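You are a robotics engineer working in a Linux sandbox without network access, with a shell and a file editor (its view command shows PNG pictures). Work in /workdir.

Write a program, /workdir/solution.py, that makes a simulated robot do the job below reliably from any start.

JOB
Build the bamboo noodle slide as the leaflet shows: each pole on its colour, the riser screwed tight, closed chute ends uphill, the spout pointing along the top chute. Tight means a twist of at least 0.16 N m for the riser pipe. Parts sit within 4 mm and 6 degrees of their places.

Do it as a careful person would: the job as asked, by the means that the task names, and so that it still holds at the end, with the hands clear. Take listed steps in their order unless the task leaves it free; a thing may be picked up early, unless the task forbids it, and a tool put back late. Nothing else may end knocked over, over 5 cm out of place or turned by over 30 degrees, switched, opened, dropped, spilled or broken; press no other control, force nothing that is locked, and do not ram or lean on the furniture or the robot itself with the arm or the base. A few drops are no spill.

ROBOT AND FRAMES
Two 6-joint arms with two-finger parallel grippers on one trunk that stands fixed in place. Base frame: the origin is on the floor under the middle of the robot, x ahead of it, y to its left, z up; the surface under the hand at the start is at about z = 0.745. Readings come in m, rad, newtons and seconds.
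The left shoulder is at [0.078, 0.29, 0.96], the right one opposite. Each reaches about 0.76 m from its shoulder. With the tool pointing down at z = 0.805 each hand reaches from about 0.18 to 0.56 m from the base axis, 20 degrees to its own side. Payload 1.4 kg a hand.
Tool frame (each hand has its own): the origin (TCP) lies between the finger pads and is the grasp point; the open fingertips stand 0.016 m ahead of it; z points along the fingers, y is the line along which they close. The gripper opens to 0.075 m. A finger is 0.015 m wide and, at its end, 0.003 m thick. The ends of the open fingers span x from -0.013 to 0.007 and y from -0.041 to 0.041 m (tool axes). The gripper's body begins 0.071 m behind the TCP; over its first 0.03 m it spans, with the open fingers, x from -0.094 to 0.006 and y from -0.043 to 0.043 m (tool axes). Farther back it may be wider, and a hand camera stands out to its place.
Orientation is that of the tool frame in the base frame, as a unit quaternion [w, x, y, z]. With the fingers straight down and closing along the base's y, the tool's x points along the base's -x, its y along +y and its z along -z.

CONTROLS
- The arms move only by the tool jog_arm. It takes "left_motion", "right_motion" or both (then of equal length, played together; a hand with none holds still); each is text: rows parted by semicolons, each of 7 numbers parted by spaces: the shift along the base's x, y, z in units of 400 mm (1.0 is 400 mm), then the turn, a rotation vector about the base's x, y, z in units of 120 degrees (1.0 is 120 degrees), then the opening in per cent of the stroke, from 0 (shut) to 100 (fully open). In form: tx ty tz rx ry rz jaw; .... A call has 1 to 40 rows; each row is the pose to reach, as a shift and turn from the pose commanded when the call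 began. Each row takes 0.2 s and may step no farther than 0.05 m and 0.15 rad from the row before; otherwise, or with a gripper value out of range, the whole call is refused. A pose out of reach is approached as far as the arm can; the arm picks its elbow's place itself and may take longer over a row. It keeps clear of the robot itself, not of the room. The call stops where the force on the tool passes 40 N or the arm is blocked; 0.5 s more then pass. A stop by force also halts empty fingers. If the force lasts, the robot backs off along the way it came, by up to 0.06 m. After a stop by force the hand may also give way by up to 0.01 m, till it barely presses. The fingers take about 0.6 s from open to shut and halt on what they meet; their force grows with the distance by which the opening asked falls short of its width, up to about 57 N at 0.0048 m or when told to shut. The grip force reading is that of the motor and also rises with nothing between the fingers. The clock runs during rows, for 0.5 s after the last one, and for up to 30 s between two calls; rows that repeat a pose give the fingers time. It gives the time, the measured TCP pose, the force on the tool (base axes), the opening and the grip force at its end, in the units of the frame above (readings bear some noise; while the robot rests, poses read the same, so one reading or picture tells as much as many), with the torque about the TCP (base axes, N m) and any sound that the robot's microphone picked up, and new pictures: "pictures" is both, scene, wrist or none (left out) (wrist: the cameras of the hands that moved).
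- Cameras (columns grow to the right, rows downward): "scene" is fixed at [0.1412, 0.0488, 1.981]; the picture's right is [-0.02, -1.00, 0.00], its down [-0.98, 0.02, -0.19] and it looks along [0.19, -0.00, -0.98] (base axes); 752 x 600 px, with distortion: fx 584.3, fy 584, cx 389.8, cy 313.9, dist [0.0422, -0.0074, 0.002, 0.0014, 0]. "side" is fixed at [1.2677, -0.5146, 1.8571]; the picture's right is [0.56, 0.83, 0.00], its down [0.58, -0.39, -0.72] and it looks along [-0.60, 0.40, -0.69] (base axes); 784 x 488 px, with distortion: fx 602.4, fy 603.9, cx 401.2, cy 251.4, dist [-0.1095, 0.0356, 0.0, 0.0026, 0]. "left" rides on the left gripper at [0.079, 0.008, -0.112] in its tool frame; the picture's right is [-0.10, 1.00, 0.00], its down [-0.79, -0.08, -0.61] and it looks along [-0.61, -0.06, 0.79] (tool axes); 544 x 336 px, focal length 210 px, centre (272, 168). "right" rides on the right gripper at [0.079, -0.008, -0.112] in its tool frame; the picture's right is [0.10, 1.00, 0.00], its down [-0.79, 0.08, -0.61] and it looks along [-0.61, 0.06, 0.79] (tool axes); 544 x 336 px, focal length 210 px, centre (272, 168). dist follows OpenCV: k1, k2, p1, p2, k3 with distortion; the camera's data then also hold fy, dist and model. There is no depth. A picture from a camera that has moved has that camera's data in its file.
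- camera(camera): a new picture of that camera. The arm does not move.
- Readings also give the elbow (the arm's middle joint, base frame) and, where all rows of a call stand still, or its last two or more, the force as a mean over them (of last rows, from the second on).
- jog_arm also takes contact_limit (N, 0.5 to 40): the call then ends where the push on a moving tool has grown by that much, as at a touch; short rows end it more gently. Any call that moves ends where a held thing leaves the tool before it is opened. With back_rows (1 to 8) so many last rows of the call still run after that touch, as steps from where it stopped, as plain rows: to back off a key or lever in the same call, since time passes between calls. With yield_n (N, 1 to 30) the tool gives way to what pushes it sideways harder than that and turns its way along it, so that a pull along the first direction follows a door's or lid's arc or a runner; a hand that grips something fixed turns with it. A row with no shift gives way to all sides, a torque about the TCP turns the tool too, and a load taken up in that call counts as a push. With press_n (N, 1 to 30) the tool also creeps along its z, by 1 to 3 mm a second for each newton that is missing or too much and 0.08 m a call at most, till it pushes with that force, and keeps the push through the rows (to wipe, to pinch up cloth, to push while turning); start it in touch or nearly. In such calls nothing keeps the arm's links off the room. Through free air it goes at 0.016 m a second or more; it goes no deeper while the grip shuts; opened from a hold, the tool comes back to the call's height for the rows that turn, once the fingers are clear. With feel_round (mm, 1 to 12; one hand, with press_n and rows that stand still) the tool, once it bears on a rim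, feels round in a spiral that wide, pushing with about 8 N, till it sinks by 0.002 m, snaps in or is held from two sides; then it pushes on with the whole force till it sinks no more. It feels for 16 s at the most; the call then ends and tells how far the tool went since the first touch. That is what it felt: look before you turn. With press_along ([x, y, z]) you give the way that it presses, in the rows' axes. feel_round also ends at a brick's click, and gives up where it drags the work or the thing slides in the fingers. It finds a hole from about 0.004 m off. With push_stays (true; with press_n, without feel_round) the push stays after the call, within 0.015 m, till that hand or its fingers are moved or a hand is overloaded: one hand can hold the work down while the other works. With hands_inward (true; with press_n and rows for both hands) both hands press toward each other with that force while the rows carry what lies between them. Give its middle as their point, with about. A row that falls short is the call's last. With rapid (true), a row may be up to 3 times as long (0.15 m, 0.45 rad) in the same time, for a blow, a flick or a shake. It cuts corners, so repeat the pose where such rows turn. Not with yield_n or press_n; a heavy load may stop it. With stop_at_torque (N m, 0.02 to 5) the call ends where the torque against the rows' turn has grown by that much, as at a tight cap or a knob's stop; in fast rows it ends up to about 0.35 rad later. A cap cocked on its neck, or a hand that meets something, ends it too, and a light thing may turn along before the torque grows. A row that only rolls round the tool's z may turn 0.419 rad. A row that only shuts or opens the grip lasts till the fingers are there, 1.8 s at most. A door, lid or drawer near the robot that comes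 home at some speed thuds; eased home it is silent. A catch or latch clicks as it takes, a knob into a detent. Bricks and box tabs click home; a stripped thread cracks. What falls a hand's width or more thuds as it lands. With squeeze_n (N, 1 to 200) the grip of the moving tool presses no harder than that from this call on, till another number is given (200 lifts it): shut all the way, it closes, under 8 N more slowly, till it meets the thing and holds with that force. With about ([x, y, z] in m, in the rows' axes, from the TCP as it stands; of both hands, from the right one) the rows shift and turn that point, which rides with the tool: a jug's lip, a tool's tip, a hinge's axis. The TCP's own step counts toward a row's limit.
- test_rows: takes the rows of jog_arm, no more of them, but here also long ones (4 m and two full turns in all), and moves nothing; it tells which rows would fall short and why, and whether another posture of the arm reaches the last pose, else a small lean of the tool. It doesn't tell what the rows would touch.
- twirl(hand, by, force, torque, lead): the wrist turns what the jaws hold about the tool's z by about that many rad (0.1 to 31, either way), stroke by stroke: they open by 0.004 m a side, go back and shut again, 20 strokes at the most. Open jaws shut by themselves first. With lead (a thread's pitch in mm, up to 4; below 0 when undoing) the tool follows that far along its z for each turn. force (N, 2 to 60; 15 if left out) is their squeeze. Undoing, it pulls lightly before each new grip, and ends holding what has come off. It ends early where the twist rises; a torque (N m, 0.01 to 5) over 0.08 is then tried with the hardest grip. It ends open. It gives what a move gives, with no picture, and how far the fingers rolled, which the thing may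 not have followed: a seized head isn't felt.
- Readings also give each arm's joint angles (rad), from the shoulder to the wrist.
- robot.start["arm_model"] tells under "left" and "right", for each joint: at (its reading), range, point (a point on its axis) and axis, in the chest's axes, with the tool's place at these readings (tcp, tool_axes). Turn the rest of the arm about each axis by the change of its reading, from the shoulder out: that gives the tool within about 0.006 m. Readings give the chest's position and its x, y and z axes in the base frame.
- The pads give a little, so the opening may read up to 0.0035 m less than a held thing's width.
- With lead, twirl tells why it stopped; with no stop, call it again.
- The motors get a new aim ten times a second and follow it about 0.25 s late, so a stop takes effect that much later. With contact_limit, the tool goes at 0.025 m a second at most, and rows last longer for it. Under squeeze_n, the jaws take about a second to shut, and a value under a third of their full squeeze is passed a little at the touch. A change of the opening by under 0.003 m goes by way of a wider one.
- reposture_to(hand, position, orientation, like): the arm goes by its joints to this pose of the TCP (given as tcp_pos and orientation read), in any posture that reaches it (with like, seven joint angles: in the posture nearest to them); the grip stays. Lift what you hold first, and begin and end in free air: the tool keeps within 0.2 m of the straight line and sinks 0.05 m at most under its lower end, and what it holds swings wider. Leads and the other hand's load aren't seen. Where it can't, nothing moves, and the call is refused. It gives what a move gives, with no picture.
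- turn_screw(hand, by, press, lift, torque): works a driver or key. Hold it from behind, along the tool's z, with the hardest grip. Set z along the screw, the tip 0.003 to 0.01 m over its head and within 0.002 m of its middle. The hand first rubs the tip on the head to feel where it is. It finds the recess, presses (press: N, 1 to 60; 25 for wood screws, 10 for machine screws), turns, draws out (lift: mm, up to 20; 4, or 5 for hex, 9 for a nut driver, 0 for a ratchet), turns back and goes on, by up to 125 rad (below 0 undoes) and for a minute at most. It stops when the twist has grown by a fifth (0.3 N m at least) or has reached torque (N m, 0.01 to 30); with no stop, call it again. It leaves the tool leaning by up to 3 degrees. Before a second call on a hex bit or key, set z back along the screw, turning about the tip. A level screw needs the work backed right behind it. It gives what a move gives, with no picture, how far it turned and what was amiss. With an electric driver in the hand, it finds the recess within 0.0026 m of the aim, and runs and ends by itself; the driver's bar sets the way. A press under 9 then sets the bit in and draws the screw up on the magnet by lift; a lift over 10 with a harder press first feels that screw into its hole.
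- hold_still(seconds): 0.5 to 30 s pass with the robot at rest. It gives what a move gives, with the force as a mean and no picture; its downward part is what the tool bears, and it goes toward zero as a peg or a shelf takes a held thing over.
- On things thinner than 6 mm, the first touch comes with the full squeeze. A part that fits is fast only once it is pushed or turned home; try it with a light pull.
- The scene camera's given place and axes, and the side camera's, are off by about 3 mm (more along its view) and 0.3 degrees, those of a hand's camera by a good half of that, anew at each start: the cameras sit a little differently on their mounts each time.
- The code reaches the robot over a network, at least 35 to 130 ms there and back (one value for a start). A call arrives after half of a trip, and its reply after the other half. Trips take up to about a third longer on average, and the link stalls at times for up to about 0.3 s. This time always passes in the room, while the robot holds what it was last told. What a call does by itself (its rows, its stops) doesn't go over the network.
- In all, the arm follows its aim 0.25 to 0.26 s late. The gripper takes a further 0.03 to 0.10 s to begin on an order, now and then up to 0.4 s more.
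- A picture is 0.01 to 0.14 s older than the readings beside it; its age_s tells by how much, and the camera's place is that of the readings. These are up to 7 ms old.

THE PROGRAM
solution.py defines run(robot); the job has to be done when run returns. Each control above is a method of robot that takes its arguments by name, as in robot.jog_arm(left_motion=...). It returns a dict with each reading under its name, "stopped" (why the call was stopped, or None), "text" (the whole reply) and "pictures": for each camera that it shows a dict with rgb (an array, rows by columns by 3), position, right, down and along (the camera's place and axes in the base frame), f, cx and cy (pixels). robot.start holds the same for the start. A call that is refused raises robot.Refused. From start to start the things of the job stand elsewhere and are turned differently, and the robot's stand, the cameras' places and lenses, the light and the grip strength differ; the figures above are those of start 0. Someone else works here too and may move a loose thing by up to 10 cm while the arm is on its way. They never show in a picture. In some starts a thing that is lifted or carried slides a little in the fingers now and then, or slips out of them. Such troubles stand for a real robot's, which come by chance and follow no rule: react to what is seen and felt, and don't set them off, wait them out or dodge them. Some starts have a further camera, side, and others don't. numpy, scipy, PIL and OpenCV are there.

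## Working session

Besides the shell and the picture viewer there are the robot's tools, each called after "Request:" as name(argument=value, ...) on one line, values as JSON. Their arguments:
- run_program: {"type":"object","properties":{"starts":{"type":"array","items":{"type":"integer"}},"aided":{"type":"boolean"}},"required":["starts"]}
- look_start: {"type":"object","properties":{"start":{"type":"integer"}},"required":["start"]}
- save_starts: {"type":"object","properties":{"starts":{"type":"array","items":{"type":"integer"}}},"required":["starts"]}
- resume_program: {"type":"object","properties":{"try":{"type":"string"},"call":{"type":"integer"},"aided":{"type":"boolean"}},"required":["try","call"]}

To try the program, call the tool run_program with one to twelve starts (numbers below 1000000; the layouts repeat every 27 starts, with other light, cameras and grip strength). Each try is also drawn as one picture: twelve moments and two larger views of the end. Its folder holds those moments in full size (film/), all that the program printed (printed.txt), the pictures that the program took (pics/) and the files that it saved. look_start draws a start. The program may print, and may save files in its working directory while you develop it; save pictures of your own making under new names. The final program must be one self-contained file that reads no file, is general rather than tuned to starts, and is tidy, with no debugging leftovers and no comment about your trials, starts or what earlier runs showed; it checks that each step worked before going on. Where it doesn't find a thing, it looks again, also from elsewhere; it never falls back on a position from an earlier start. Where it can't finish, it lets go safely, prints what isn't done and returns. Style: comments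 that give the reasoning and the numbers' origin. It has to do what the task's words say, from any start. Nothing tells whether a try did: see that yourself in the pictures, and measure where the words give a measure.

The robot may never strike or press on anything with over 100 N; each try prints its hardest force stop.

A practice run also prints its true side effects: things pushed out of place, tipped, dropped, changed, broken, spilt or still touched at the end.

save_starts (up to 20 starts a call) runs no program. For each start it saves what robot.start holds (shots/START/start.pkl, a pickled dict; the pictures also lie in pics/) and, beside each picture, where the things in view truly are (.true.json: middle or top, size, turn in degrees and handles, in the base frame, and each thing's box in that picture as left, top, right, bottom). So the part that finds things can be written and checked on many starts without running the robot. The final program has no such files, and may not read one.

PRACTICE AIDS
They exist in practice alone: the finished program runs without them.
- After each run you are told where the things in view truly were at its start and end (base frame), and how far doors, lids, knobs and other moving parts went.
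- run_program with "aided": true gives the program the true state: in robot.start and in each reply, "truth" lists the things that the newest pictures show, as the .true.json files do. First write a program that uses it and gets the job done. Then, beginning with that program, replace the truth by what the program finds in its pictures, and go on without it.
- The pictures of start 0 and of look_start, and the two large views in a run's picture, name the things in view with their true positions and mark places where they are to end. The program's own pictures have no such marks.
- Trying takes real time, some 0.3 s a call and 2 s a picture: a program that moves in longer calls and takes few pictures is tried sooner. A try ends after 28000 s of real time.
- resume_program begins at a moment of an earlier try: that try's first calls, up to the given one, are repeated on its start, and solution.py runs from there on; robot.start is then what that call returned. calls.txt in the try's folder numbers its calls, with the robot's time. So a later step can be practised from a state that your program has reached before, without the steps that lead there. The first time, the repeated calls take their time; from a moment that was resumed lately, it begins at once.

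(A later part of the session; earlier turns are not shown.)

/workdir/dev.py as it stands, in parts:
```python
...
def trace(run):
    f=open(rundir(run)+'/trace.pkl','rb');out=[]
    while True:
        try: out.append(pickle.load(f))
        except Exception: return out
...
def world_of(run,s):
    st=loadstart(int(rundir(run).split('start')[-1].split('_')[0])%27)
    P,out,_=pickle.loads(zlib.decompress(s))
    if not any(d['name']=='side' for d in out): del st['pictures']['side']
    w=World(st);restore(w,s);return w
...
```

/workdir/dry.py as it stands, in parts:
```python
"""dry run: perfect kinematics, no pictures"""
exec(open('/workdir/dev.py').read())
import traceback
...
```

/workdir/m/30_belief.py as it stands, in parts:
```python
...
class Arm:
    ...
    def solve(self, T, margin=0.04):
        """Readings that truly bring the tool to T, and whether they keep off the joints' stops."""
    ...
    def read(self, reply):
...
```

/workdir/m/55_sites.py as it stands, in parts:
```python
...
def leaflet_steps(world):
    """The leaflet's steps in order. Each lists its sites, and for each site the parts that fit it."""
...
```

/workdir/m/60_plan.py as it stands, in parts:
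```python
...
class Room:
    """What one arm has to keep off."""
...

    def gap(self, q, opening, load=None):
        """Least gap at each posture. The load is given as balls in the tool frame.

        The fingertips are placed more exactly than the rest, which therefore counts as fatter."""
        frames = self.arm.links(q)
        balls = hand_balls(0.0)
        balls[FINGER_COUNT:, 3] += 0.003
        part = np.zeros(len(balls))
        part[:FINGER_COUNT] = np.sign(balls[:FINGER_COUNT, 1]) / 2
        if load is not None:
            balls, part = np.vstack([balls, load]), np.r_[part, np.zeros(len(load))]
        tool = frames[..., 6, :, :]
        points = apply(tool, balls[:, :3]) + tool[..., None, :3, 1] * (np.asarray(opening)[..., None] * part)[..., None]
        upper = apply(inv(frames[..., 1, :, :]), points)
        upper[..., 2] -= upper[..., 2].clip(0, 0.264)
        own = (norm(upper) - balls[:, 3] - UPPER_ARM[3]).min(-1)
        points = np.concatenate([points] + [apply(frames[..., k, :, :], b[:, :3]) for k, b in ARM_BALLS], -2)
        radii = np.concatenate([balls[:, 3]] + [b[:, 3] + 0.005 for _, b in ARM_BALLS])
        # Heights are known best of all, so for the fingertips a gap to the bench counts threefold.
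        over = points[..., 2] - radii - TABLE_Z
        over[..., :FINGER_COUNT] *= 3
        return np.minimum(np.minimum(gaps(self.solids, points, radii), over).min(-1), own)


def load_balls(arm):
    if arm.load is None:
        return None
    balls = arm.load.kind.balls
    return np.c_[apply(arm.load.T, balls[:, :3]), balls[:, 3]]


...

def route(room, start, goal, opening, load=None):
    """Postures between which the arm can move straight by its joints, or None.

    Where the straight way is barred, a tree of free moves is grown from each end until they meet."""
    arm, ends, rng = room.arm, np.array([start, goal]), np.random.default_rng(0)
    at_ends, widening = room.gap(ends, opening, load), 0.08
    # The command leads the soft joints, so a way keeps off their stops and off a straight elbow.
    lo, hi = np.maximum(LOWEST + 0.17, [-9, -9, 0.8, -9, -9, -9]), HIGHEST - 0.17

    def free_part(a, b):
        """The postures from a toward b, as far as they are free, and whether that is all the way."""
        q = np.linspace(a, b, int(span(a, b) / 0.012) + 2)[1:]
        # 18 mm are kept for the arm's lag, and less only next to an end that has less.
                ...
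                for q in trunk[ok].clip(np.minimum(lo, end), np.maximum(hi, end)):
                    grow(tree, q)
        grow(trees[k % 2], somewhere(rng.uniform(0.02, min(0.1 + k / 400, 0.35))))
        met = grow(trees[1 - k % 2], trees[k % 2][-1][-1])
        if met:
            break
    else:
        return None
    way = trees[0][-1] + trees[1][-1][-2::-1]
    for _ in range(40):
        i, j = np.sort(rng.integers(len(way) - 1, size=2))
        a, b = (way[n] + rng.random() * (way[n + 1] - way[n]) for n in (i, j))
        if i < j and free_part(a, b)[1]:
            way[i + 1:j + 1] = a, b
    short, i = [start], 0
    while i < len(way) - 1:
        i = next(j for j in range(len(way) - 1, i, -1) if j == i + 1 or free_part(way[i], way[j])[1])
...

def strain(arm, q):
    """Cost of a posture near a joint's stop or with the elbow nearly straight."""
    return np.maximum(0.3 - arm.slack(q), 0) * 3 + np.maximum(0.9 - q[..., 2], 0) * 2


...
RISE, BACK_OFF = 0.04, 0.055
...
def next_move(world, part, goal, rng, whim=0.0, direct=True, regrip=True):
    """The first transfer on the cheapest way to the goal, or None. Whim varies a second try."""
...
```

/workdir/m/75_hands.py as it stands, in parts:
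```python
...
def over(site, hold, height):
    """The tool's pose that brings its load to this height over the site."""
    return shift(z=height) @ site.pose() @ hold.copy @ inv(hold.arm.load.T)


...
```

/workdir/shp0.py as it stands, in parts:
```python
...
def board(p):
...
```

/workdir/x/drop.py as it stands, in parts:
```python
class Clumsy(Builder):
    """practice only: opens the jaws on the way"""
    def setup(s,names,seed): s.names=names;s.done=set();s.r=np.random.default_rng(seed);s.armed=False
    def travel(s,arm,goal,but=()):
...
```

Request:
run_program(starts=[100,101,102,103,104,105,106,107,108,109])

```text
start 100: the program ran to its end; ended at 1575 s after 878 calls; force stops 0; side effects: none; picture: runs/026_start100/film.png
truly, at the start (base frame, m): slide board middle [0.341, 0.059, 0.803], turned -86.0 degrees; medium chute middle [0.448, 0.415, 0.757], turned 179.0 degrees; short chute middle [0.292, 0.341, 0.757], turned -180.0 degrees; long chute middle [0.34, 0.526, 0.757], turned 171.0 degrees; red banded pole middle [0.491, -0.277, 0.808], turned -85.0 degrees; chute fork middle [0.405, -0.193, 0.765], turned -92.0 degrees; blue banded pole middle [0.485, -0.217, 0.836], turned -85.0 degrees; chute fork middle [0.666, -0.216, 0.765], turned -173.0 degrees; white banded pole middle [0.496, -0.337, 0.831], turned -85.0 degrees; chute fork middle [0.562, -0.421, 0.765], turned -80.0 degrees; yellow banded pole middle [0.545, -0.212, 0.87], turned -85.0 degrees; chute fork middle [0.414, -0.42, 0.765], turned 142.0 degrees; black banded pole middle [0.556, -0.331, 0.859], turned -85.0 degrees; chute fork middle [0.395, -0.258, 0.765], turned 46.0 degrees; bamboo spout middle [0.229, -0.416, 0.762], turned -113.0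 degrees; wooden tub middle [0.256, -0.253, 0.769], turned -92.0 degrees
truly, at the end (base frame, m): slide board middle [0.341, 0.06, 0.803], turned -86.0 degrees; medium chute middle [0.259, 0.002, 0.859], turned 94.0 degrees; short chute middle [0.367, -0.095, 0.919], turned -176.0 degrees; long chute middle [0.421, 0.066, 0.981], turned -87.0 degrees; chute fork middle [0.266, -0.084, 0.858], turned 93.0 degrees; blue banded pole middle [0.428, -0.09, 0.836], turned -56.0 degrees; chute fork middle [0.338, -0.096, 0.904], turned -176.0 degrees; white banded pole middle [0.338, -0.096, 0.831], turned 4.0 degrees; chute fork middle [0.427, -0.089, 0.915], turned 4.0 degrees; yellow banded pole middle [0.414, 0.163, 0.87], turned -41.0 degrees; chute fork middle [0.426, -0.006, 0.961], turned 91.0 degrees; black banded pole middle [0.426, -0.005, 0.859], turned -86.0 degrees; chute fork middle [0.415, 0.162, 0.981], turned 94.0 degrees; bamboo spout middle [0.412, 0.223, 1.048], turned -85.0 degrees; wooden tub middle [0.274, 0.165, 0.789], turned 3.0 degrees; noodle basket middle [0.274, 0.164, 0.803], turned -97.0 degrees
the fork is not where it was
the slide is built

start 101: the program ran to its end; ended at 1557 s after 857 calls; force stops 0; side effects: none; picture: runs/026_start101/film.png
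truly, at the start (base frame, m): slide board middle [0.351, 0.144, 0.803], turned -92.0 degrees; medium chute middle [0.36, 0.505, 0.757], turned -180.0 degrees; short chute middle [0.311, 0.423, 0.757], turned -177.0 degrees; long chute middle [0.371, 0.583, 0.757], turned -177.0 degrees; red banded pole middle [0.483, -0.173, 0.808], turned -88.0 degrees; chute fork middle [0.472, -0.313, 0.765], turned 143.0 degrees; blue banded pole middle [0.481, -0.113, 0.836], turned -88.0 degrees; chute fork middle [0.55, 0.009, 0.765], turned 20.0 degrees; white banded pole middle [0.484, -0.233, 0.831], turned -88.0 degrees; chute fork middle [0.405, -0.197, 0.765], turned -72.0 degrees; yellow banded pole middle [0.541, -0.111, 0.87], turned -88.0 degrees; chute fork middle [0.647, -0.183, 0.765], turned 135.0 degrees; black banded pole middle [0.544, -0.231, 0.859], turned -88.0 degrees; chute fork middle [0.676, -0.287, 0.765], turned 97.0 degrees; bamboo spout middle [0.282, -0.304, 0.762], turned -55.0 degrees; wooden tub middle [0.258, -0.174, 0.769], turned -86.0 degrees
truly, at the end (base frame, m): slide board middle [0.351, 0.144, 0.803], turned -92.0 degrees; medium chute middle [0.264, 0.096, 0.859], turned 89.0 degrees; short chute middle [0.362, -0.012, 0.919], turned 178.0 degrees; long chute middle [0.431, 0.142, 0.981], turned -92.0 degrees; red banded pole middle [0.261, 0.008, 0.808], turned -92.0 degrees; chute fork middle [0.43, 0.071, 0.961], turned 88.0 degrees; blue banded pole middle [0.422, -0.013, 0.836], turned -92.0 degrees; chute fork middle [0.435, 0.24, 0.981], turned 87.0 degrees; white banded pole middle [0.333, -0.01, 0.831], turned -122.0 degrees; chute fork middle [0.422, -0.012, 0.915], turned -2.0 degrees; yellow banded pole middle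 [0.434, 0.24, 0.87], turned 13.0 degrees; chute fork middle [0.261, 0.008, 0.858], turned 89.0 degrees; black banded pole middle [0.429, 0.071, 0.859], turned -92.0 degrees; chute fork middle [0.333, -0.01, 0.904], turned 178.0 degrees; bamboo spout middle [0.437, 0.299, 1.048], turned -90.0 degrees; wooden tub middle [0.295, 0.254, 0.789], turned 6.0 degrees
the short chute has left the fingers
the slide is built

start 102: the program ran to its end; ended at 1572 s after 904 calls; force stops 0; side effects: none; picture: runs/026_start102/film.png
truly, at the start (base frame, m): slide board middle [0.404, -0.037, 0.803], turned -91.0 degrees; medium chute middle [0.428, 0.316, 0.757], turned 177.0 degrees; short chute middle [0.357, 0.235, 0.757], turned -177.0 degrees; long chute middle [0.449, 0.393, 0.757], turned -179.0 degrees; red banded pole middle [0.523, -0.376, 0.808], turned -87.0 degrees; chute fork middle [0.633, -0.523, 0.765], turned -66.0 degrees; blue banded pole middle [0.52, -0.316, 0.836], turned -87.0 degrees; chute fork middle [0.407, -0.331, 0.765], turned 152.0 degrees; white banded pole middle [0.527, -0.436, 0.831], turned -87.0 degrees; chute fork middle [0.717, -0.415, 0.765], turned 125.0 degrees; yellow banded pole middle [0.58, -0.313, 0.87], turned -87.0 degrees; chute fork middle [0.444, -0.43, 0.765], turned 17.0 degrees; black banded pole middle [0.587, -0.432, 0.859], turned -87.0 degrees; chute fork middle [0.511, -0.55, 0.765], turned -82.0 degrees; bamboo spout middle [0.353, -0.455, 0.762], turned 2.0 degrees; wooden tub middle [0.297, -0.338, 0.769], turned -91.0 degrees
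truly, at the end (base frame, m): slide board middle [0.405, -0.037, 0.803], turned -91.0 degrees; medium chute middle [0.317, -0.088, 0.859], turned 89.0 degrees; short chute middle [0.419, -0.193, 0.919], turned 180.0 degrees; long chute middle [0.485, -0.036, 0.981], turned -91.0 degrees; red banded pole middle [0.317, -0.175, 0.808], turned -150.0 degrees; chute fork middle [0.479, -0.192, 0.915], turned -1.0 degrees; blue banded pole middle [0.479, -0.193, 0.836], turned -61.0 degrees; chute fork middle [0.39, -0.192, 0.904], turned 179.0 degrees; white banded pole middle [0.39, -0.192, 0.831], turned -15.0 degrees; chute fork middle [0.317, -0.174, 0.858], turned 90.0 degrees; yellow banded pole middle [0.486, 0.06, 0.87], turned -16.0 degrees; chute fork middle [0.484, -0.108, 0.961], turned 89.0 degrees; black banded pole middle [0.484, -0.108, 0.859], turned -90.0 degrees; chute fork middle [0.486, 0.061, 0.981], turned -90.0 degrees; bamboo spout middle [0.487, 0.119, 1.048], turned -89.0 degrees; wooden tub middle [0.346, 0.073, 0.789], turned 107.0 degrees
the hand does not get to the yellow pole
the strainer has left the fingers
the slide is built

start 103: the program ran to its end; ended at 1526 s after 866 calls; force stops 0; side effects: none; picture: runs/026_start103/film.png
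truly, at the start (base frame, m): slide board middle [0.391, 0.009, 0.803], turned -88.0 degrees; medium chute middle [0.396, 0.36, 0.757], turned -178.0 degrees; short chute middle [0.384, 0.28, 0.757], turned -176.0 degrees; long chute middle [0.51, 0.446, 0.757], turned 177.0 degrees; red banded pole middle [0.523, -0.327, 0.808], turned -91.0 degrees; chute fork middle [0.699, -0.387, 0.765], turned -124.0 degrees; blue banded pole middle [0.524, -0.267, 0.836], turned -91.0 degrees; chute fork middle [0.613, -0.057, 0.765], turned 66.0 degrees; white banded pole middle [0.522, -0.387, 0.831], turned -91.0 degrees; chute fork middle [0.432, -0.473, 0.765], turned 72.0 degrees; yellow banded pole middle [0.584, -0.268, 0.87], turned -91.0 degrees; chute fork middle [0.442, -0.288, 0.765], turned -13.0 degrees; black banded pole middle [0.582, -0.388, 0.859], turned -91.0 degrees; chute fork middle [0.537, -0.481, 0.765], turned -103.0 degrees; bamboo spout middle [0.298, -0.423, 0.762], turned 7.0 degrees; wooden tub middle [0.307, -0.307, 0.769], turned -94.0 degrees
truly, at the end (base frame, m): slide board middle [0.393, 0.009, 0.803], turned -88.0 degrees; medium chute middle [0.308, -0.047, 0.859], turned 92.0 degrees; short chute middle [0.413, -0.146, 0.919], turned -178.0 degrees; long chute middle [0.472, 0.012, 0.981], turned -88.0 degrees; red banded pole middle [0.311, -0.131, 0.808], turned -43.0 degrees; chute fork middle [0.311, -0.131, 0.858], turned -89.0 degrees; blue banded pole middle [0.472, -0.143, 0.836], turned -58.0 degrees; chute fork middle [0.384, -0.145, 0.904], turned 2.0 degrees; white banded pole middle [0.383, -0.146, 0.831], turned -14.0 degrees; chute fork middle [0.47, 0.11, 0.981], turned 91.0 degrees; yellow banded pole middle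 [0.47, 0.11, 0.87], turned -44.0 degrees; chute fork middle [0.475, -0.058, 0.961], turned -88.0 degrees; black banded pole middle [0.475, -0.059, 0.859], turned -88.0 degrees; chute fork middle [0.473, -0.143, 0.915], turned 2.0 degrees; bamboo spout middle [0.469, 0.168, 1.048], turned -86.0 degrees; wooden tub middle [0.331, 0.115, 0.789], turned 92.0 degrees
the slide is built

start 104: the program ran to its end; ended at 1656 s after 928 calls; force stops 0; side effects: none; picture: runs/026_start104/film.png
truly, at the start (base frame, m): slide board middle [0.335, 0.151, 0.803], turned -90.0 degrees; medium chute middle [0.36, 0.505, 0.757], turned -180.0 degrees; short chute middle [0.357, 0.424, 0.757], turned -172.0 degrees; long chute middle [0.357, 0.628, 0.757], turned 160.0 degrees; red banded pole middle [0.475, -0.18, 0.808], turned -90.0 degrees; chute fork middle [0.556, -0.025, 0.765], turned 13.0 degrees; blue banded pole middle [0.475, -0.12, 0.836], turned -90.0 degrees; chute fork middle [0.383, -0.123, 0.765], turned -97.0 degrees; white banded pole middle [0.475, -0.24, 0.831], turned -90.0 degrees; chute fork middle [0.383, -0.213, 0.765], turned -131.0 degrees; yellow banded pole middle [0.535, -0.12, 0.87], turned -90.0 degrees; chute fork middle [0.659, -0.166, 0.765], turned 15.0 degrees; black banded pole middle [0.535, -0.24, 0.859], turned -90.0 degrees; chute fork middle [0.436, -0.309, 0.765], turned 50.0 degrees; bamboo spout middle [0.239, -0.267, 0.762], turned 3.0 degrees; wooden tub middle [0.258, -0.148, 0.769], turned -93.0 degrees
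truly, at the end (base frame, m): slide board middle [0.335, 0.151, 0.803], turned -90.0 degrees; medium chute middle [0.248, 0.101, 0.859], turned 89.0 degrees; short chute middle [0.35, -0.005, 0.919], turned 180.0 degrees; long chute middle [0.415, 0.152, 0.981], turned -91.0 degrees; red banded pole middle [0.248, 0.014, 0.808], turned 45.0 degrees; chute fork middle [0.415, 0.08, 0.961], turned 90.0 degrees; blue banded pole middle [0.41, -0.004, 0.836], turned -90.0 degrees; chute fork middle [0.416, 0.248, 0.981], turned -90.0 degrees; white banded pole middle [0.32, -0.004, 0.831], turned -90.0 degrees; chute fork middle [0.32, -0.004, 0.904], turned -1.0 degrees; yellow banded pole middle [0.415, 0.248, 0.87], turned 17.0 degrees; chute fork middle [0.247, 0.014, 0.858], turned -90.0 degrees; black banded pole middle [0.414, 0.08, 0.859], turned -90.0 degrees; chute fork middle [0.41, -0.004, 0.915], turned -180.0 degrees; bamboo spout middle [0.417, 0.308, 1.048], turned -90.0 degrees; wooden tub middle [0.275, 0.26, 0.789], turned -13.0 degrees
the long chute has been moved away
the slide is built

start 105: the program ran to its end; ended at 1743 s after 955 calls; force stops 0; side effects: none; picture: runs/026_start105/film.png
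truly, at the start (base frame, m): slide board middle [0.292, 0.04, 0.803], turned -93.0 degrees; medium chute middle [0.274, 0.405, 0.757], turned -179.0 degrees; short chute middle [0.273, 0.323, 0.757], turned 179.0 degrees; long chute middle [0.295, 0.482, 0.757], turned 180.0 degrees; red banded pole middle [0.425, -0.28, 0.808], turned -90.0 degrees; chute fork middle [0.472, -0.085, 0.765], turned -3.0 degrees; blue banded pole middle [0.425, -0.22, 0.836], turned -90.0 degrees; chute fork middle [0.559, -0.29, 0.765], turned -32.0 degrees; white banded pole middle [0.425, -0.34, 0.831], turned -90.0 degrees; chute fork middle [0.534, -0.426, 0.765], turned -83.0 degrees; yellow banded pole middle [0.485, -0.22, 0.87], turned -90.0 degrees; chute fork middle [0.335, -0.295, 0.765], turned -114.0 degrees; black banded pole middle [0.485, -0.34, 0.859], turned -90.0 degrees; chute fork middle [0.657, -0.356, 0.765], turned -80.0 degrees; bamboo spout middle [0.274, -0.409, 0.762], turned 106.0 degrees; wooden tub middle [0.208, -0.27, 0.769], turned -92.0 degrees
truly, at the end (base frame, m): slide board middle [0.309, 0.041, 0.803], turned -93.0 degrees; medium chute middle [0.22, -0.009, 0.859], turned 88.0 degrees; short chute middle [0.317, -0.114, 0.919], turned 178.0 degrees; long chute middle [0.389, 0.039, 0.981], turned -93.0 degrees; red banded pole middle [0.217, -0.093, 0.808], turned -167.0 degrees; chute fork middle [0.394, 0.136, 0.981], turned 87.0 degrees; blue banded pole middle [0.378, -0.116, 0.836], turned -93.0 degrees; chute fork middle [0.289, -0.113, 0.904], turned -3.0 degrees; white banded pole middle [0.289, -0.113, 0.831], turned -93.0 degrees; chute fork middle [0.378, -0.116, 0.915], turned -3.0 degrees; yellow banded pole middle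 [0.393, 0.136, 0.87], turned 27.0 degrees; chute fork middle [0.386, -0.032, 0.961], turned -92.0 degrees; black banded pole middle [0.386, -0.032, 0.859], turned -92.0 degrees; chute fork middle [0.218, -0.093, 0.858], turned -93.0 degrees; bamboo spout middle [0.397, 0.195, 1.048], turned -92.0 degrees; wooden tub middle [0.254, 0.153, 0.789], turned -142.0 degrees
the right arm finds no free way
the right arm finds no free way
the right arm finds no free way
the long chute is not where it was
the spout is not where it was
the slide is built

start 106: the program ran to its end; ended at 1508 s after 865 calls; force stops 0; side effects: none; picture: runs/026_start106/film.png
truly, at the start (base frame, m): slide board middle [0.429, 0.112, 0.803], turned -92.0 degrees; medium chute middle [0.383, 0.456, 0.757], turned -180.0 degrees; short chute middle [0.402, 0.372, 0.757], turned -178.0 degrees; long chute middle [0.395, 0.565, 0.757], turned 172.0 degrees; red banded pole middle [0.515, -0.214, 0.808], turned -90.0 degrees; chute fork middle [0.71, -0.316, 0.765], turned 174.0 degrees; blue banded pole middle [0.515, -0.154, 0.836], turned -90.0 degrees; chute fork middle [0.428, -0.17, 0.765], turned 177.0 degrees; white banded pole middle [0.515, -0.274, 0.831], turned -90.0 degrees; chute fork middle [0.438, -0.259, 0.765], turned -82.0 degrees; yellow banded pole middle [0.575, -0.154, 0.87], turned -90.0 degrees; chute fork middle [0.481, -0.329, 0.765], turned -83.0 degrees; black banded pole middle [0.575, -0.274, 0.859], turned -90.0 degrees; chute fork middle [0.629, -0.279, 0.765], turned -176.0 degrees; bamboo spout middle [0.275, -0.321, 0.762], turned 20.0 degrees; wooden tub middle [0.308, -0.21, 0.769], turned -90.0 degrees
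truly, at the end (base frame, m): slide board middle [0.426, 0.114, 0.803], turned -91.0 degrees; medium chute middle [0.339, 0.064, 0.859], turned 89.0 degrees; short chute middle [0.44, -0.042, 0.919], turned 179.0 degrees; long chute middle [0.507, 0.115, 0.981], turned -91.0 degrees; red banded pole middle [0.339, -0.023, 0.808], turned -91.0 degrees; chute fork middle [0.339, -0.022, 0.858], turned 89.0 degrees; blue banded pole middle [0.499, -0.043, 0.836], turned -76.0 degrees; chute fork middle [0.509, 0.211, 0.981], turned 89.0 degrees; white banded pole middle [0.41, -0.041, 0.831], turned -166.0 degrees; chute fork middle [0.499, -0.043, 0.915], turned -1.0 degrees; yellow banded pole middle [0.508, 0.211, 0.87], turned 0.0 degrees; chute fork middle [0.505, 0.042, 0.961], turned -92.0 degrees; black banded pole middle [0.505, 0.042, 0.859], turned -91.0 degrees; chute fork middle [0.411, -0.041, 0.904], turned 179.0 degrees; bamboo spout middle [0.51, 0.27, 1.048], turned -90.0 degrees; wooden tub middle [0.369, 0.224, 0.789], turned -42.0 degrees
the slide is built

start 107: the program ran to its end; ended at 1484 s after 821 calls; force stops 0; side effects: none; picture: runs/026_start107/film.png
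truly, at the start (base frame, m): slide board middle [0.354, 0.053, 0.803], turned -91.0 degrees; medium chute middle [0.36, 0.405, 0.757], turned -180.0 degrees; short chute middle [0.317, 0.321, 0.757], turned -174.0 degrees; long chute middle [0.339, 0.531, 0.757], turned -160.0 degrees; red banded pole middle [0.475, -0.28, 0.808], turned -90.0 degrees; chute fork middle [0.54, -0.081, 0.765], turned 140.0 degrees; blue banded pole middle [0.475, -0.22, 0.836], turned -90.0 degrees; chute fork middle [0.617, -0.234, 0.765], turned 55.0 degrees; white banded pole middle [0.475, -0.34, 0.831], turned -90.0 degrees; chute fork middle [0.376, -0.202, 0.765], turned -80.0 degrees; yellow banded pole middle [0.535, -0.22, 0.87], turned -90.0 degrees; chute fork middle [0.399, -0.268, 0.765], turned 61.0 degrees; black banded pole middle [0.535, -0.34, 0.859], turned -90.0 degrees; chute fork middle [0.481, -0.415, 0.765], turned -57.0 degrees; bamboo spout middle [0.344, -0.38, 0.762], turned -91.0 degrees; wooden tub middle [0.25, -0.247, 0.769], turned -88.0 degrees
truly, at the end (base frame, m): slide board middle [0.355, 0.053, 0.803], turned -92.0 degrees; medium chute middle [0.267, 0.003, 0.859], turned 88.0 degrees; short chute middle [0.365, -0.104, 0.919], turned 179.0 degrees; long chute middle [0.434, 0.053, 0.981], turned -92.0 degrees; red banded pole middle [0.265, -0.082, 0.808], turned -17.0 degrees; chute fork middle [0.266, -0.083, 0.858], turned 89.0 degrees; blue banded pole middle [0.427, -0.104, 0.836], turned -92.0 degrees; chute fork middle [0.338, -0.102, 0.904], turned 178.0 degrees; white banded pole middle [0.338, -0.102, 0.831], turned 28.0 degrees; chute fork middle [0.427, -0.104, 0.915], turned -1.0 degrees; yellow banded pole middle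 [0.438, 0.149, 0.87], turned -31.0 degrees; chute fork middle [0.438, 0.149, 0.981], turned 90.0 degrees; black banded pole middle [0.433, -0.019, 0.859], turned -91.0 degrees; chute fork middle [0.433, -0.02, 0.961], turned -93.0 degrees; bamboo spout middle [0.439, 0.209, 1.048], turned -91.0 degrees; wooden tub middle [0.298, 0.162, 0.789], turned 32.0 degrees
the slide is built

start 108: the program ran to its end; ended at 1490 s after 836 calls; force stops 0; side effects: none; picture: runs/026_start108/film.png
truly, at the start (base frame, m): slide board middle [0.337, 0.154, 0.803], turned -89.0 degrees; medium chute middle [0.321, 0.507, 0.757], turned -180.0 degrees; short chute middle [0.284, 0.43, 0.757], turned 180.0 degrees; long chute middle [0.385, 0.608, 0.757], turned -167.0 degrees; red banded pole middle [0.471, -0.193, 0.808], turned -92.0 degrees; chute fork middle [0.517, 0.091, 0.765], turned -1.0 degrees; blue banded pole middle [0.473, -0.133, 0.836], turned -92.0 degrees; chute fork middle [0.544, -0.011, 0.765], turned -179.0 degrees; white banded pole middle [0.47, -0.253, 0.831], turned -92.0 degrees; chute fork middle [0.46, -0.321, 0.765], turned 99.0 degrees; yellow banded pole middle [0.533, -0.135, 0.87], turned -92.0 degrees; chute fork middle [0.659, -0.133, 0.765], turned 151.0 degrees; black banded pole middle [0.53, -0.254, 0.859], turned -92.0 degrees; chute fork middle [0.379, -0.279, 0.765], turned 1.0 degrees; bamboo spout middle [0.258, -0.317, 0.762], turned -11.0 degrees; wooden tub middle [0.271, -0.165, 0.769], turned -93.0 degrees
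truly, at the end (base frame, m): slide board middle [0.337, 0.154, 0.803], turned -88.0 degrees; medium chute middle [0.251, 0.1, 0.859], turned 92.0 degrees; short chute middle [0.355, -0.001, 0.919], turned -178.0 degrees; long chute middle [0.417, 0.159, 0.981], turned -88.0 degrees; chute fork middle [0.415, 0.255, 0.981], turned 92.0 degrees; blue banded pole middle [0.417, 0.002, 0.836], turned -28.0 degrees; chute fork middle [0.328, -0.001, 0.904], turned -179.0 degrees; white banded pole middle [0.328, -0.001, 0.831], turned -119.0 degrees; chute fork middle [0.419, 0.086, 0.961], turned 92.0 degrees; yellow banded pole middle [0.414, 0.254, 0.87], turned 16.0 degrees; chute fork middle [0.255, 0.014, 0.858], turned 91.0 degrees; black banded pole middle [0.418, 0.086, 0.859], turned -103.0 degrees; chute fork middle [0.417, 0.002, 0.915], turned 2.0 degrees; bamboo spout middle [0.413, 0.314, 1.048], turned -87.0 degrees; wooden tub middle [0.274, 0.259, 0.789], turned -26.0 degrees; noodle basket middle [0.273, 0.259, 0.803], turned -102.0 degrees
the slide is built

start 109: the program ran to its end; ended at 1770 s after 957 calls; force stops 0; side effects: none; picture: runs/026_start109/film.png
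truly, at the start (base frame, m): slide board middle [0.283, 0.088, 0.803], turned -91.0 degrees; medium chute middle [0.317, 0.458, 0.757], turned -180.0 degrees; short chute middle [0.25, 0.366, 0.757], turned 175.0 degrees; long chute middle [0.387, 0.551, 0.757], turned -170.0 degrees; red banded pole middle [0.432, -0.234, 0.808], turned -96.0 degrees; chute fork middle [0.473, 0.028, 0.765], turned 144.0 degrees; blue banded pole middle [0.439, -0.174, 0.836], turned -96.0 degrees; chute fork middle [0.343, -0.353, 0.765], turned -15.0 degrees; white banded pole middle [0.426, -0.293, 0.831], turned -96.0 degrees; chute fork middle [0.599, -0.255, 0.765], turned 3.0 degrees; yellow banded pole middle [0.499, -0.181, 0.87], turned -96.0 degrees; chute fork middle [0.342, -0.273, 0.765], turned -108.0 degrees; black banded pole middle [0.485, -0.3, 0.859], turned -96.0 degrees; chute fork middle [0.449, -0.376, 0.765], turned -103.0 degrees; bamboo spout middle [0.208, -0.339, 0.762], turned 11.0 degrees; wooden tub middle [0.204, -0.216, 0.769], turned -91.0 degrees
truly, at the end (base frame, m): slide board middle [0.307, 0.09, 0.803], turned -91.0 degrees; medium chute middle [0.219, 0.038, 0.859], turned 89.0 degrees; short chute middle [0.318, -0.065, 0.919], turned 179.0 degrees; long chute middle [0.387, 0.091, 0.981], turned -91.0 degrees; red banded pole middle [0.218, -0.047, 0.808], turned 179.0 degrees; chute fork middle [0.389, 0.187, 0.981], turned -91.0 degrees; blue banded pole middle [0.379, -0.066, 0.836], turned -91.0 degrees; chute fork middle [0.385, 0.019, 0.961], turned -91.0 degrees; white banded pole middle [0.29, -0.064, 0.831], turned -91.0 degrees; chute fork middle [0.218, -0.046, 0.858], turned -92.0 degrees; yellow banded pole middle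 [0.388, 0.187, 0.87], turned -16.0 degrees; chute fork middle [0.379, -0.066, 0.915], turned -1.0 degrees; black banded pole middle [0.385, 0.018, 0.859], turned -91.0 degrees; chute fork middle [0.29, -0.064, 0.904], turned -1.0 degrees; bamboo spout middle [0.39, 0.246, 1.048], turned -91.0 degrees; wooden tub middle [0.248, 0.199, 0.789], turned -15.0 degrees
the slide is built
```

```bash
cd /workdir; cat show.sh; for s in 101 102 105; do echo == $s; grep -n "TROUBLE" runs/026_start$s/log.txt | cut -c1-120; done; grep -h "FINAL" runs/026_start10[0-9]/log.txt | grep -v "pole\|riser" | awk '{$1="";$2="";print}' | sort | cut -c1-90 | awk 'NR%1==0' | grep -v fork
```

```text
#!/bin/bash
awk -v a=$2 -v b=$3 'match($0,/\[[0-9]+/){n=substr($0,RSTART+1,RLENGTH-1)+0; if(n>=a&&n<=b)print}' /workdir/runs/$1/log.txt | grep -vE "MARK|inspect \[\]" | cut -c1-${5:-140} | head -${4:-25}
== 101
302:[699 1273s] TROUBLE the short chute has left the fingers
== 102
67:[229 478s] TROUBLE the hand does not get to the yellow pole
283:[657 1140s] TROUBLE the strainer has left the fingers
== 105
267:[615 1095s] TROUBLE the right arm finds no free way
270:[617 1095s] TROUBLE the right arm finds no free way
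284:[639 1150s] TROUBLE the right arm finds no free way
381:[822 1492s] TROUBLE the long chute is not where it was
419:[891 1615s] TROUBLE the spout is not where it was
  FINAL long chute [ 0.4 -0.9 0.5] [-0.1 0.2 -0.1]
  FINAL long chute [ 0.7 -0.7 0.9] [-0.2 0.2 -0.2]
  FINAL long chute [ 0.8 -0.6 0.5] [-0. 0.3 0.1]
  FINAL long chute [ 1.7 -0.9 0.8] [0.2 0.2 0.1]
  FINAL long chute [-0.4 0.3 0.2] [0.2 0.3 0.1]
  FINAL long chute [-0.8 0.4 0.2] [0.1 0.2 0. ]
  FINAL long chute [0. 0.8 0.6] [ 0.4 0.2 -0.1]
  FINAL long chute [0.8 0.3 0.4] [ 0.3 0.3 -0. ]
  FINAL long chute [1.1 0.7 0.4] [ 0.2 0.2 -0. ]
  FINAL long chute [1.9 0. 0.5] [ 0.7 0.2 -0.4]
  FINAL medium chute [ 0. -0.5 0.8] [ 0.2 0.3 -0. ]
  FINAL medium chute [ 0.7 -0.4 0.5] [-0.3 0.5 -0. ]
  FINAL medium chute [-0.1 0.7 0.5] [0. 0.3 0.2]
  FINAL medium chute [-0.1 1.2 0.5] [-0.2 0.3 -0.1]
  FINAL medium chute [-0.4 0.7 0.6] [-0.1 0.4 0. ]
  FINAL medium chute [-1. 0.1 0.7] [-0.1 0.5 0.4]
  FINAL medium chute [-1.6 0.1 0.5] [-1.4 0.5 -0. ]
  FINAL medium chute [-1.7 0.6 0.9] [ 0.1 0.5 -0.1]
  FINAL medium chute [0.8 0.4 0.7] [-0.2 0.4 0.1]
  FINAL medium chute [1.3 0.1 0.7] [0.1 0.4 0.3]
  FINAL short chute [ 1.5 -0.3 0.2] [-0.2 0.2 0.4]
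  FINAL short chute [ 1.5 -0.4 0.3] [-0.1 0.1 -0.3]
  FINAL short chute [ 2.3 -0.3 0. ] [-0.3 -0. 0.1]
  FINAL short chute [0.1 0.5 0.5] [-0.3 -0. 0.1]
  FINAL short chute [0.3 0.1 0.4] [-0.1 -0. 0. ]
  FINAL short chute [0.5 0. 0.4] [-0.1 0. -0. ]
  FINAL short chute [0.7 0.5 0.5] [-0.1 0. 0.1]
  FINAL short chute [0.9 0.7 0.6] [ 0. -0.2 0.1]
  FINAL short chute [1.1 0.2 0.1] [ 0.5 -0.3 0.2]
  FINAL short chute [2.1 0.5 0. ] [-1.1 -0. 0.2]
  FINAL spout [-0. -0.5 0.4] [-0.4 0.4 -1.6]
  FINAL spout [-0. -1.1 0.1] [-0.1 0.4 -1.4]
  FINAL spout [-0.3 -0.5 0.3] [-0.5 1.3 -0.1]
  FINAL spout [-0.4 0.1 0.2] [-0.4 0.5 -1.3]
  FINAL spout [-0.5 -0.1 0.1] [-0.6 1.1 -0.3]
  FINAL spout [-0.6 -0.2 0.2] [-0.2 1.4 1.5]
  FINAL spout [-0.8 -0.8 0.3] [-0.2 1. -1.8]
  FINAL spout [-1. 0.4 -0.5] [-0.8 0.9 -0.5]
  FINAL spout [-1.3 -0.4 0.3] [-0.7 1.4 0.5]
  FINAL spout [0.3 0.3 0.4] [-0.1 -0.2 0.5]
  FINAL strainer [ 0.1 -0.5 -0.9] [ 0. 0. -0.]
  FINAL strainer [ 0.1 0.3 -1. ] [ 0.2 0.2 -0. ]
  FINAL strainer [ 0.5 -1.4 -1.3] [-0.2 -0.1 -0. ]
  FINAL strainer [ 0.6 -1.1 -0.7] [-0.5 -0.1 -0. ]
  FINAL strainer [ 0.7 -0.5 -1.2] [ 0.2 -0.3 0. ]
  FINAL strainer [-0.3 -1. -0.9] [-0.2 -0.3 -0. ]
  FINAL strainer [-0.5 -1.8 -1.1] [-0.4 -0.2 -0. ]
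  FINAL strainer [-0.9 -0.3 -0.8] [ 0.6 0.1 -0. ]
  FINAL strainer [-1. -0.7 -1. ] [ 0.4 0.2 -0. ]
  FINAL strainer [-1.3 -0.8 -0.9] [-0.2 0.2 0. ]
  FINAL tub [ 0.2 -0.9 0.5] [-0.2 -0.1 -0. ]
  FINAL tub [ 0.3 -0.2 0.7] [-0.1 -0.1 -0. ]
  FINAL tub [ 1.1 -0.6 0.8] [-0. 0.3 0. ]
  FINAL tub [-0.1 0.2 0.4] [-0.3 -0.2 -0. ]
  FINAL tub [-0.3 0.7 0.5] [ 0.3 0.3 -0. ]
  FINAL tub [-0.3 1.6 0.8] [ 0.2 0.2 -0. ]
  FINAL tub [-0.4 0.9 0.5] [ 0.5 0.1 -0. ]
  FINAL tub [0.1 1.3 0.7] [ 0. 0.1 -0. ]
  FINAL tub [0.1 1.6 0.8] [ 0.4 0.2 -0. ]
  FINAL tub [0.7 1.5 0.5] [ 0.3 -0.2 0. ]
```

View /workdir/runs/026_start102/film.png

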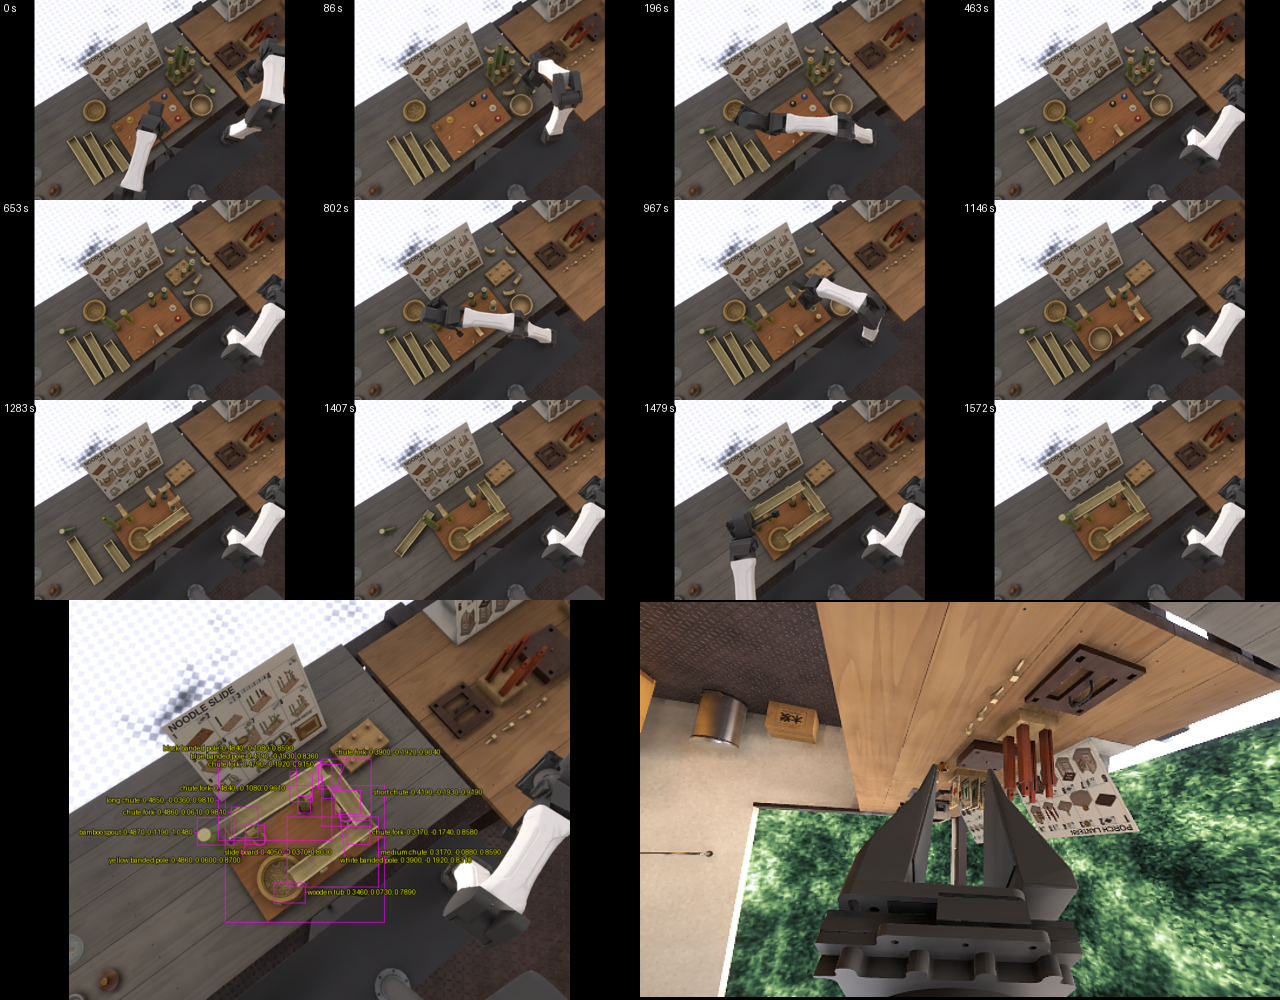

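```bash
cd /workdir; ./show.sh 026_start102 215 240 16 200; echo; ./show.sh 026_start102 645 680 24 200; echo; ./show.sh 026_start101 688 730 24 200; echo;  ./show.sh 026_start105 600 660 40 200
```

```text
[220 463s] PLAN yellow pole right direct 0.05 [-0.0035  0.      0.1847] [ 0.7071  0.     -0.7071] 0.03
[222 468s] pregrasp yellow pole [114.4375 129.    ] [-0.0003 -0.0003  0.0001 -0.0002 -0.0001  0.0001]
[228 475s] at [ 0.0039 -0.0005  0.0033  0.0008  0.0017  0.0017] [-3.6  0.6 -1.4]
[229 478s] TROUBLE the hand does not get to the yellow pole
[232 482s] PLAN yellow pole right direct 0.24 [-0.0036  0.      0.1588] [ 0.866  0.    -0.5  ] 0.03
[234 488s] pregrasp yellow pole [ 94.1004 102.    ] [ 0.0002  0.     -0.0001  0.0003 -0.0002  0.    ]
[240 494s] at [-0.0002 -0.      0.0007  0.0004 -0.0024 -0.0005] [ 1.4  1.2 -0.4]

[647 1122s] inspect ['red pole 14/31']
[647 1122s] PLAN strainer left direct 0.05 [-0.002   0.0634  0.0328] [ 0.     -0.2079 -0.9781] 0.0114
[649 1130s] pregrasp strainer [140.2389 156.    ] [ 0.0003 -0.0002 -0.      0.0015  0.0008 -0.    ]
[654 1135s] at [ 0.0005  0.0001  0.0006  0.0028 -0.0035  0.0026] [ 2.8 -0.1  0.7]
[655 1136s] shut 0.0099 0.0114 [ 2.59 -0.33 -0.13]
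   [656] jog_arm {} stopped in row 7 (left hand): the held thing left the tool; the commanded pose is now the measured one STOP: stopped in row 7 (left hand): the held thing left the tool; the command
[657 1140s] TROUBLE the strainer has left the fingers
[660 1146s] inspect ['red pole 13/31']
[660 1146s]   fallen strainer (0.6840, 0.5763, 0.8019) (0.0, 0.0, 0.0)
[664 1154s]   fallen strainer (0.8968, 0.5955, 0.7659) (0.9537, 0.5986, 0.7891)
[664 1154s] locate strainer [0.6519 0.1978 0.758 ] 2 (0.8968, 0.5955, 0.7659) (array([0.6526, 0.1958, 0.7611]), array([ 0.004 , -0.0016,  1.    ]))
[667 1154s] PLAN strainer left direct 0.24 [0.0001 0.0634 0.0331] [-0.2588 -0.2008 -0.9448] 0.0114
[669 1166s] pregrasp strainer [119.0254 146.    ] [ 0.0004  0.0001  0.0001 -0.0008 -0.0008 -0.    ]
[675 1172s] at [-0.0001  0.0006  0.0019 -0.0013 -0.0038 -0.0009] [ 6.3 -0.2 -1.9]
[676 1174s] shut 0.011 0.0114 [0.4  0.17 0.16]
[678 1176s] load strainer [-0.0018  0.     -0.0029  0.0226  0.0561 -0.0061] [ 63.6322 169.    ] 0.011
[678 1176s] refit strainer 63.6321 169.0 (0.6016, 0.5478, 0.8953) [ 0.0004 -0.0017  0.0037 -0.0739 -0.0182  0.012 ]
[678 1176s] grounded [ 0.0004 -0.0017  0.0037 -0.0738 -0.0187 -0.0007]
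[678 1176s] then direct -0.00

[688 1254s] chutes 29.2748 [6.1345, 6.5221]
[690 1258s] chutes 72.7617 [7.1343, 8.1971]
[690 1258s] PLAN short chute left direct 0.37 [-0.0118 -0.      0.0233] [-0.2588  0.     -0.9659] 0.052
[692 1262s] pregrasp short chute [143.5831 161.    ] [-0.0008  0.0002  0.0001  0.0006  0.0002 -0.0006]
[696 1267s] at [-0.      0.0001 -0.0004  0.0004  0.0009 -0.0024] [0.6 0.1 1.4]
[697 1269s] shut 0.0506 0.052 [0.62 0.11 1.71]
   [698] jog_arm {} stopped in row 11 (left hand): the held thing left the tool; the commanded pose is now the measured one STOP: stopped in row 11 (left hand): the held thing left the tool; the comma
[699 1273s] TROUBLE the short chute has left the fingers
[702 1277s]   fallen short chute (0.5540, 0.5183, 0.8246) (0.0, 0.0, 0.0)
[706 1283s]   fallen short chute (1.0118, 0.5898, 0.8983) (0.0, 0.0, 0.0)
[706 1283s] locate short chute [0.3054 0.4227 0.7563] 2 (1.0118, 0.5898, 0.8983) (array([0.3053, 0.4232, 0.7561]), array([-0.0008, -0.0002,  1.    ]))
[709 1283s] chutes 40.3478 [1.1646, 8.1971]
[711 1289s] chutes 65.4346 [3.1646, 8.1971]
[711 1289s] PLAN short chute left direct 0.39 [-0.0118 -0.      0.0233] [-0.2588  0.     -0.9659] 0.052
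[713 1294s] pregrasp short chute [143.5887 162.    ] [-0.0007  0.0001  0.      0.0011  0.003   0.    ]
[718 1300s] at [-0.0005  0.0001  0.0007  0.0019 -0.      0.0025] [-0.9 -1.5 -2.6]
[719 1302s] shut 0.0504 0.052 [ 0.21 -0.27 -0.18]
[721 1305s] load short chute [ 0.0004 -0.     -0.0008  0.005  -0.0024 -0.0045] [124.2073 147.    ] 0.0504
[721 1305s] then direct 0.07
[726 1315s] load short chute [ 0.0012 -0.     -0.001  -0.0021 -0.0057 -0.0017] [220.0668 287.    ] 0.0504
[727 1318s] watch 14 [0.0006] 0.0009

[602 1072s] SHOVED tub [282.2812 446.    ] [ 0.2514 -0.2693  0.7464] -1.2425e-05
[606 1079s] PLAN tub right direct 1.06 [-0.004  -0.063   0.0432] [ 0.2588  0.     -0.9659] 0.006
[608 1085s] pregrasp tub [217.2614 349.    ] [ 0.0001 -0.0011  0.0001  0.0005  0.0015  0.    ]
[612 1091s] at [-0.0002 -0.0005  0.0004  0.     -0.005  -0.0029] [ 0.1 -1.1  1.2]
[613 1092s] shut 0.0036 0.006 [ 0.15 -0.62  1.  ]
[615 1095s] load tub [ 0.0003 -0.     -0.001  -0.     -0.0006 -0.    ] [135.4547 483.    ] 0.0036
[615 1095s] refit tub 135.4547 483.0 (0.0367, 0.1985, 0.2800) [-0.0003 -0.0003  0.0007  0.0008  0.0076 -0.0117]
[615 1095s] then direct 0.89
[615 1095s] TROUBLE the right arm finds no free way
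[617 1095s] then direct 0.77
[617 1095s] TROUBLE the right arm finds no free way
[619 1095s] then [ 0.3248 -0.2758  0.745 ] 2.04
[621 1120s] load tub [-0.     -0.0005 -0.0018  0.0021  0.0076 -0.0006] [260.5769 483.    ] 0.0036
[621 1120s] refit tub 260.5768 483.0 (0.1686, 0.3073, 0.5376) [-0.0001  0.0003 -0.      0.001  -0.0001  0.0024]
[627 1130s] RESULT tub station [-4.2377  2.7637  0.3193] [-0.0283 -0.3393 -0.0001] [239.9733 332.    ] True
[630 1135s] PLAN tub right direct 1.32 [-0.004  -0.063   0.0432] [ 0.2588  0.     -0.9659] 0.006
[632 1140s] pregrasp tub [208.6207 330.    ] [ 0.0006  0.0002  0.0004 -0.0003 -0.0043  0.    ]
[636 1146s] at [-0.0002  0.0009 -0.      0.003  -0.0033  0.0002] [0.  0.5 0.6]
[637 1147s] shut 0.0033 0.006 [-1.24 -0.34  0.32]
[639 1150s] load tub [ 0.0001 -0.0002 -0.0011  0.0039 -0.0044 -0.0011] [268.3175 480.    ] 0.0033
[639 1150s] then direct 0.94
[639 1150s] TROUBLE the right arm finds no free way
[641 1150s] then direct 0.92
[646 1183s] load tub [-0.0004 -0.0004 -0.0008  0.0054 -0.0037 -0.0015] [393.5576 560.    ] 0.0033
[647 1186s] watch 14 [0.0006] 0.0008
[650 1191s] load tub [-0.0004 -0.0005 -0.0009  0.0048 -0.003  -0.0013] [412.7214 600.    ] 0.0033
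[654 1194s]  step [-0.0509 -1.8094  2.7652]
[655 1195s]  step [-0.2455  1.0554  2.9843]
[656 1196s]  step [-0.0936  0.6305  1.8083]
[656 1196s] hover [ 0.1146 -0.2171] [0.463  0.4366 0.3829]
```

```bash
cd /workdir; cat > t.py <<'EOF'
exec(open('/workdir/dev.py').read())
run='026_start105'
src=open('/workdir/m/60_plan.py').read()
i=src.index('def route');j=src.index('def strain')
exec(src[i:j].replace('load=None):','load=None,seed=0):').replace('default_rng(0)','default_rng(seed)').replace("    way = trees[0][-1] + trees","    print(' iters',k,len(trees[0]),len(trees[1]),end='')\n    way = trees[0][-1] + trees").replace("    else:\n        return None","    else:\n        print(' fail',len(trees[0]),len(trees[1]),end='');return None"))
for n in (615,639):
    L=[e for e in trace(run) if e[0]=='look' and e[1]<=n][-1]
    w=world_of(run,L[4]);steps=leaflet_steps(w);site=steps[3][0][0];arm=w.arms[1]
    mv=next_move(w,w.tub,site,np.random.default_rng(0))
    q,ok=arm.solve(over(site,mv.hold,RISE),0.01);room=Room(w,arm,berth=0.012)
    print(n,arm.aimed,q,room.gap(np.array([arm.aimed,q]),arm.width,load_balls(arm)),w.board.T[:3,3])
    for seed in range(6):
        t=time.time();way=route(room,arm.aimed,q,arm.width,load_balls(arm),seed);print(' ',seed,way is not None and len(way),'%.1fs'%(time.time()-t))
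EOF
OMP_NUM_THREADS=1 python3 t.py
```

```text
615 [ 0.0322  0.0255  2.3606  0.6452 -0.2651 -1.2172] [1.0766 0.6719 1.4168 0.7855 0.1257 0.6348] [0.0183 0.0143] [0.2992 0.0395 0.7643]
 fail 820 16  0 False 9.2s
 fail 745 19  1 False 10.4s
 fail 828 21  2 False 10.0s
 fail 802 17  3 False 10.6s
 fail 752 22  4 False 10.7s
 iters 957 648 28  5 5 8.5s
639 [-0.1366  0.1157  2.2683  0.4907 -0.117  -0.3946] [1.0744 0.6727 1.415  0.7864 0.1209 0.6336] [0.026  0.0143] [0.2991 0.0395 0.7643]
 fail 789 16  0 False 10.2s
 fail 831 23  1 False 9.9s
 fail 872 22  2 False 9.8s
 fail 756 23  3 False 10.8s
 fail 836 17  4 False 10.1s
 fail 782 12  5 False 11.1s
```

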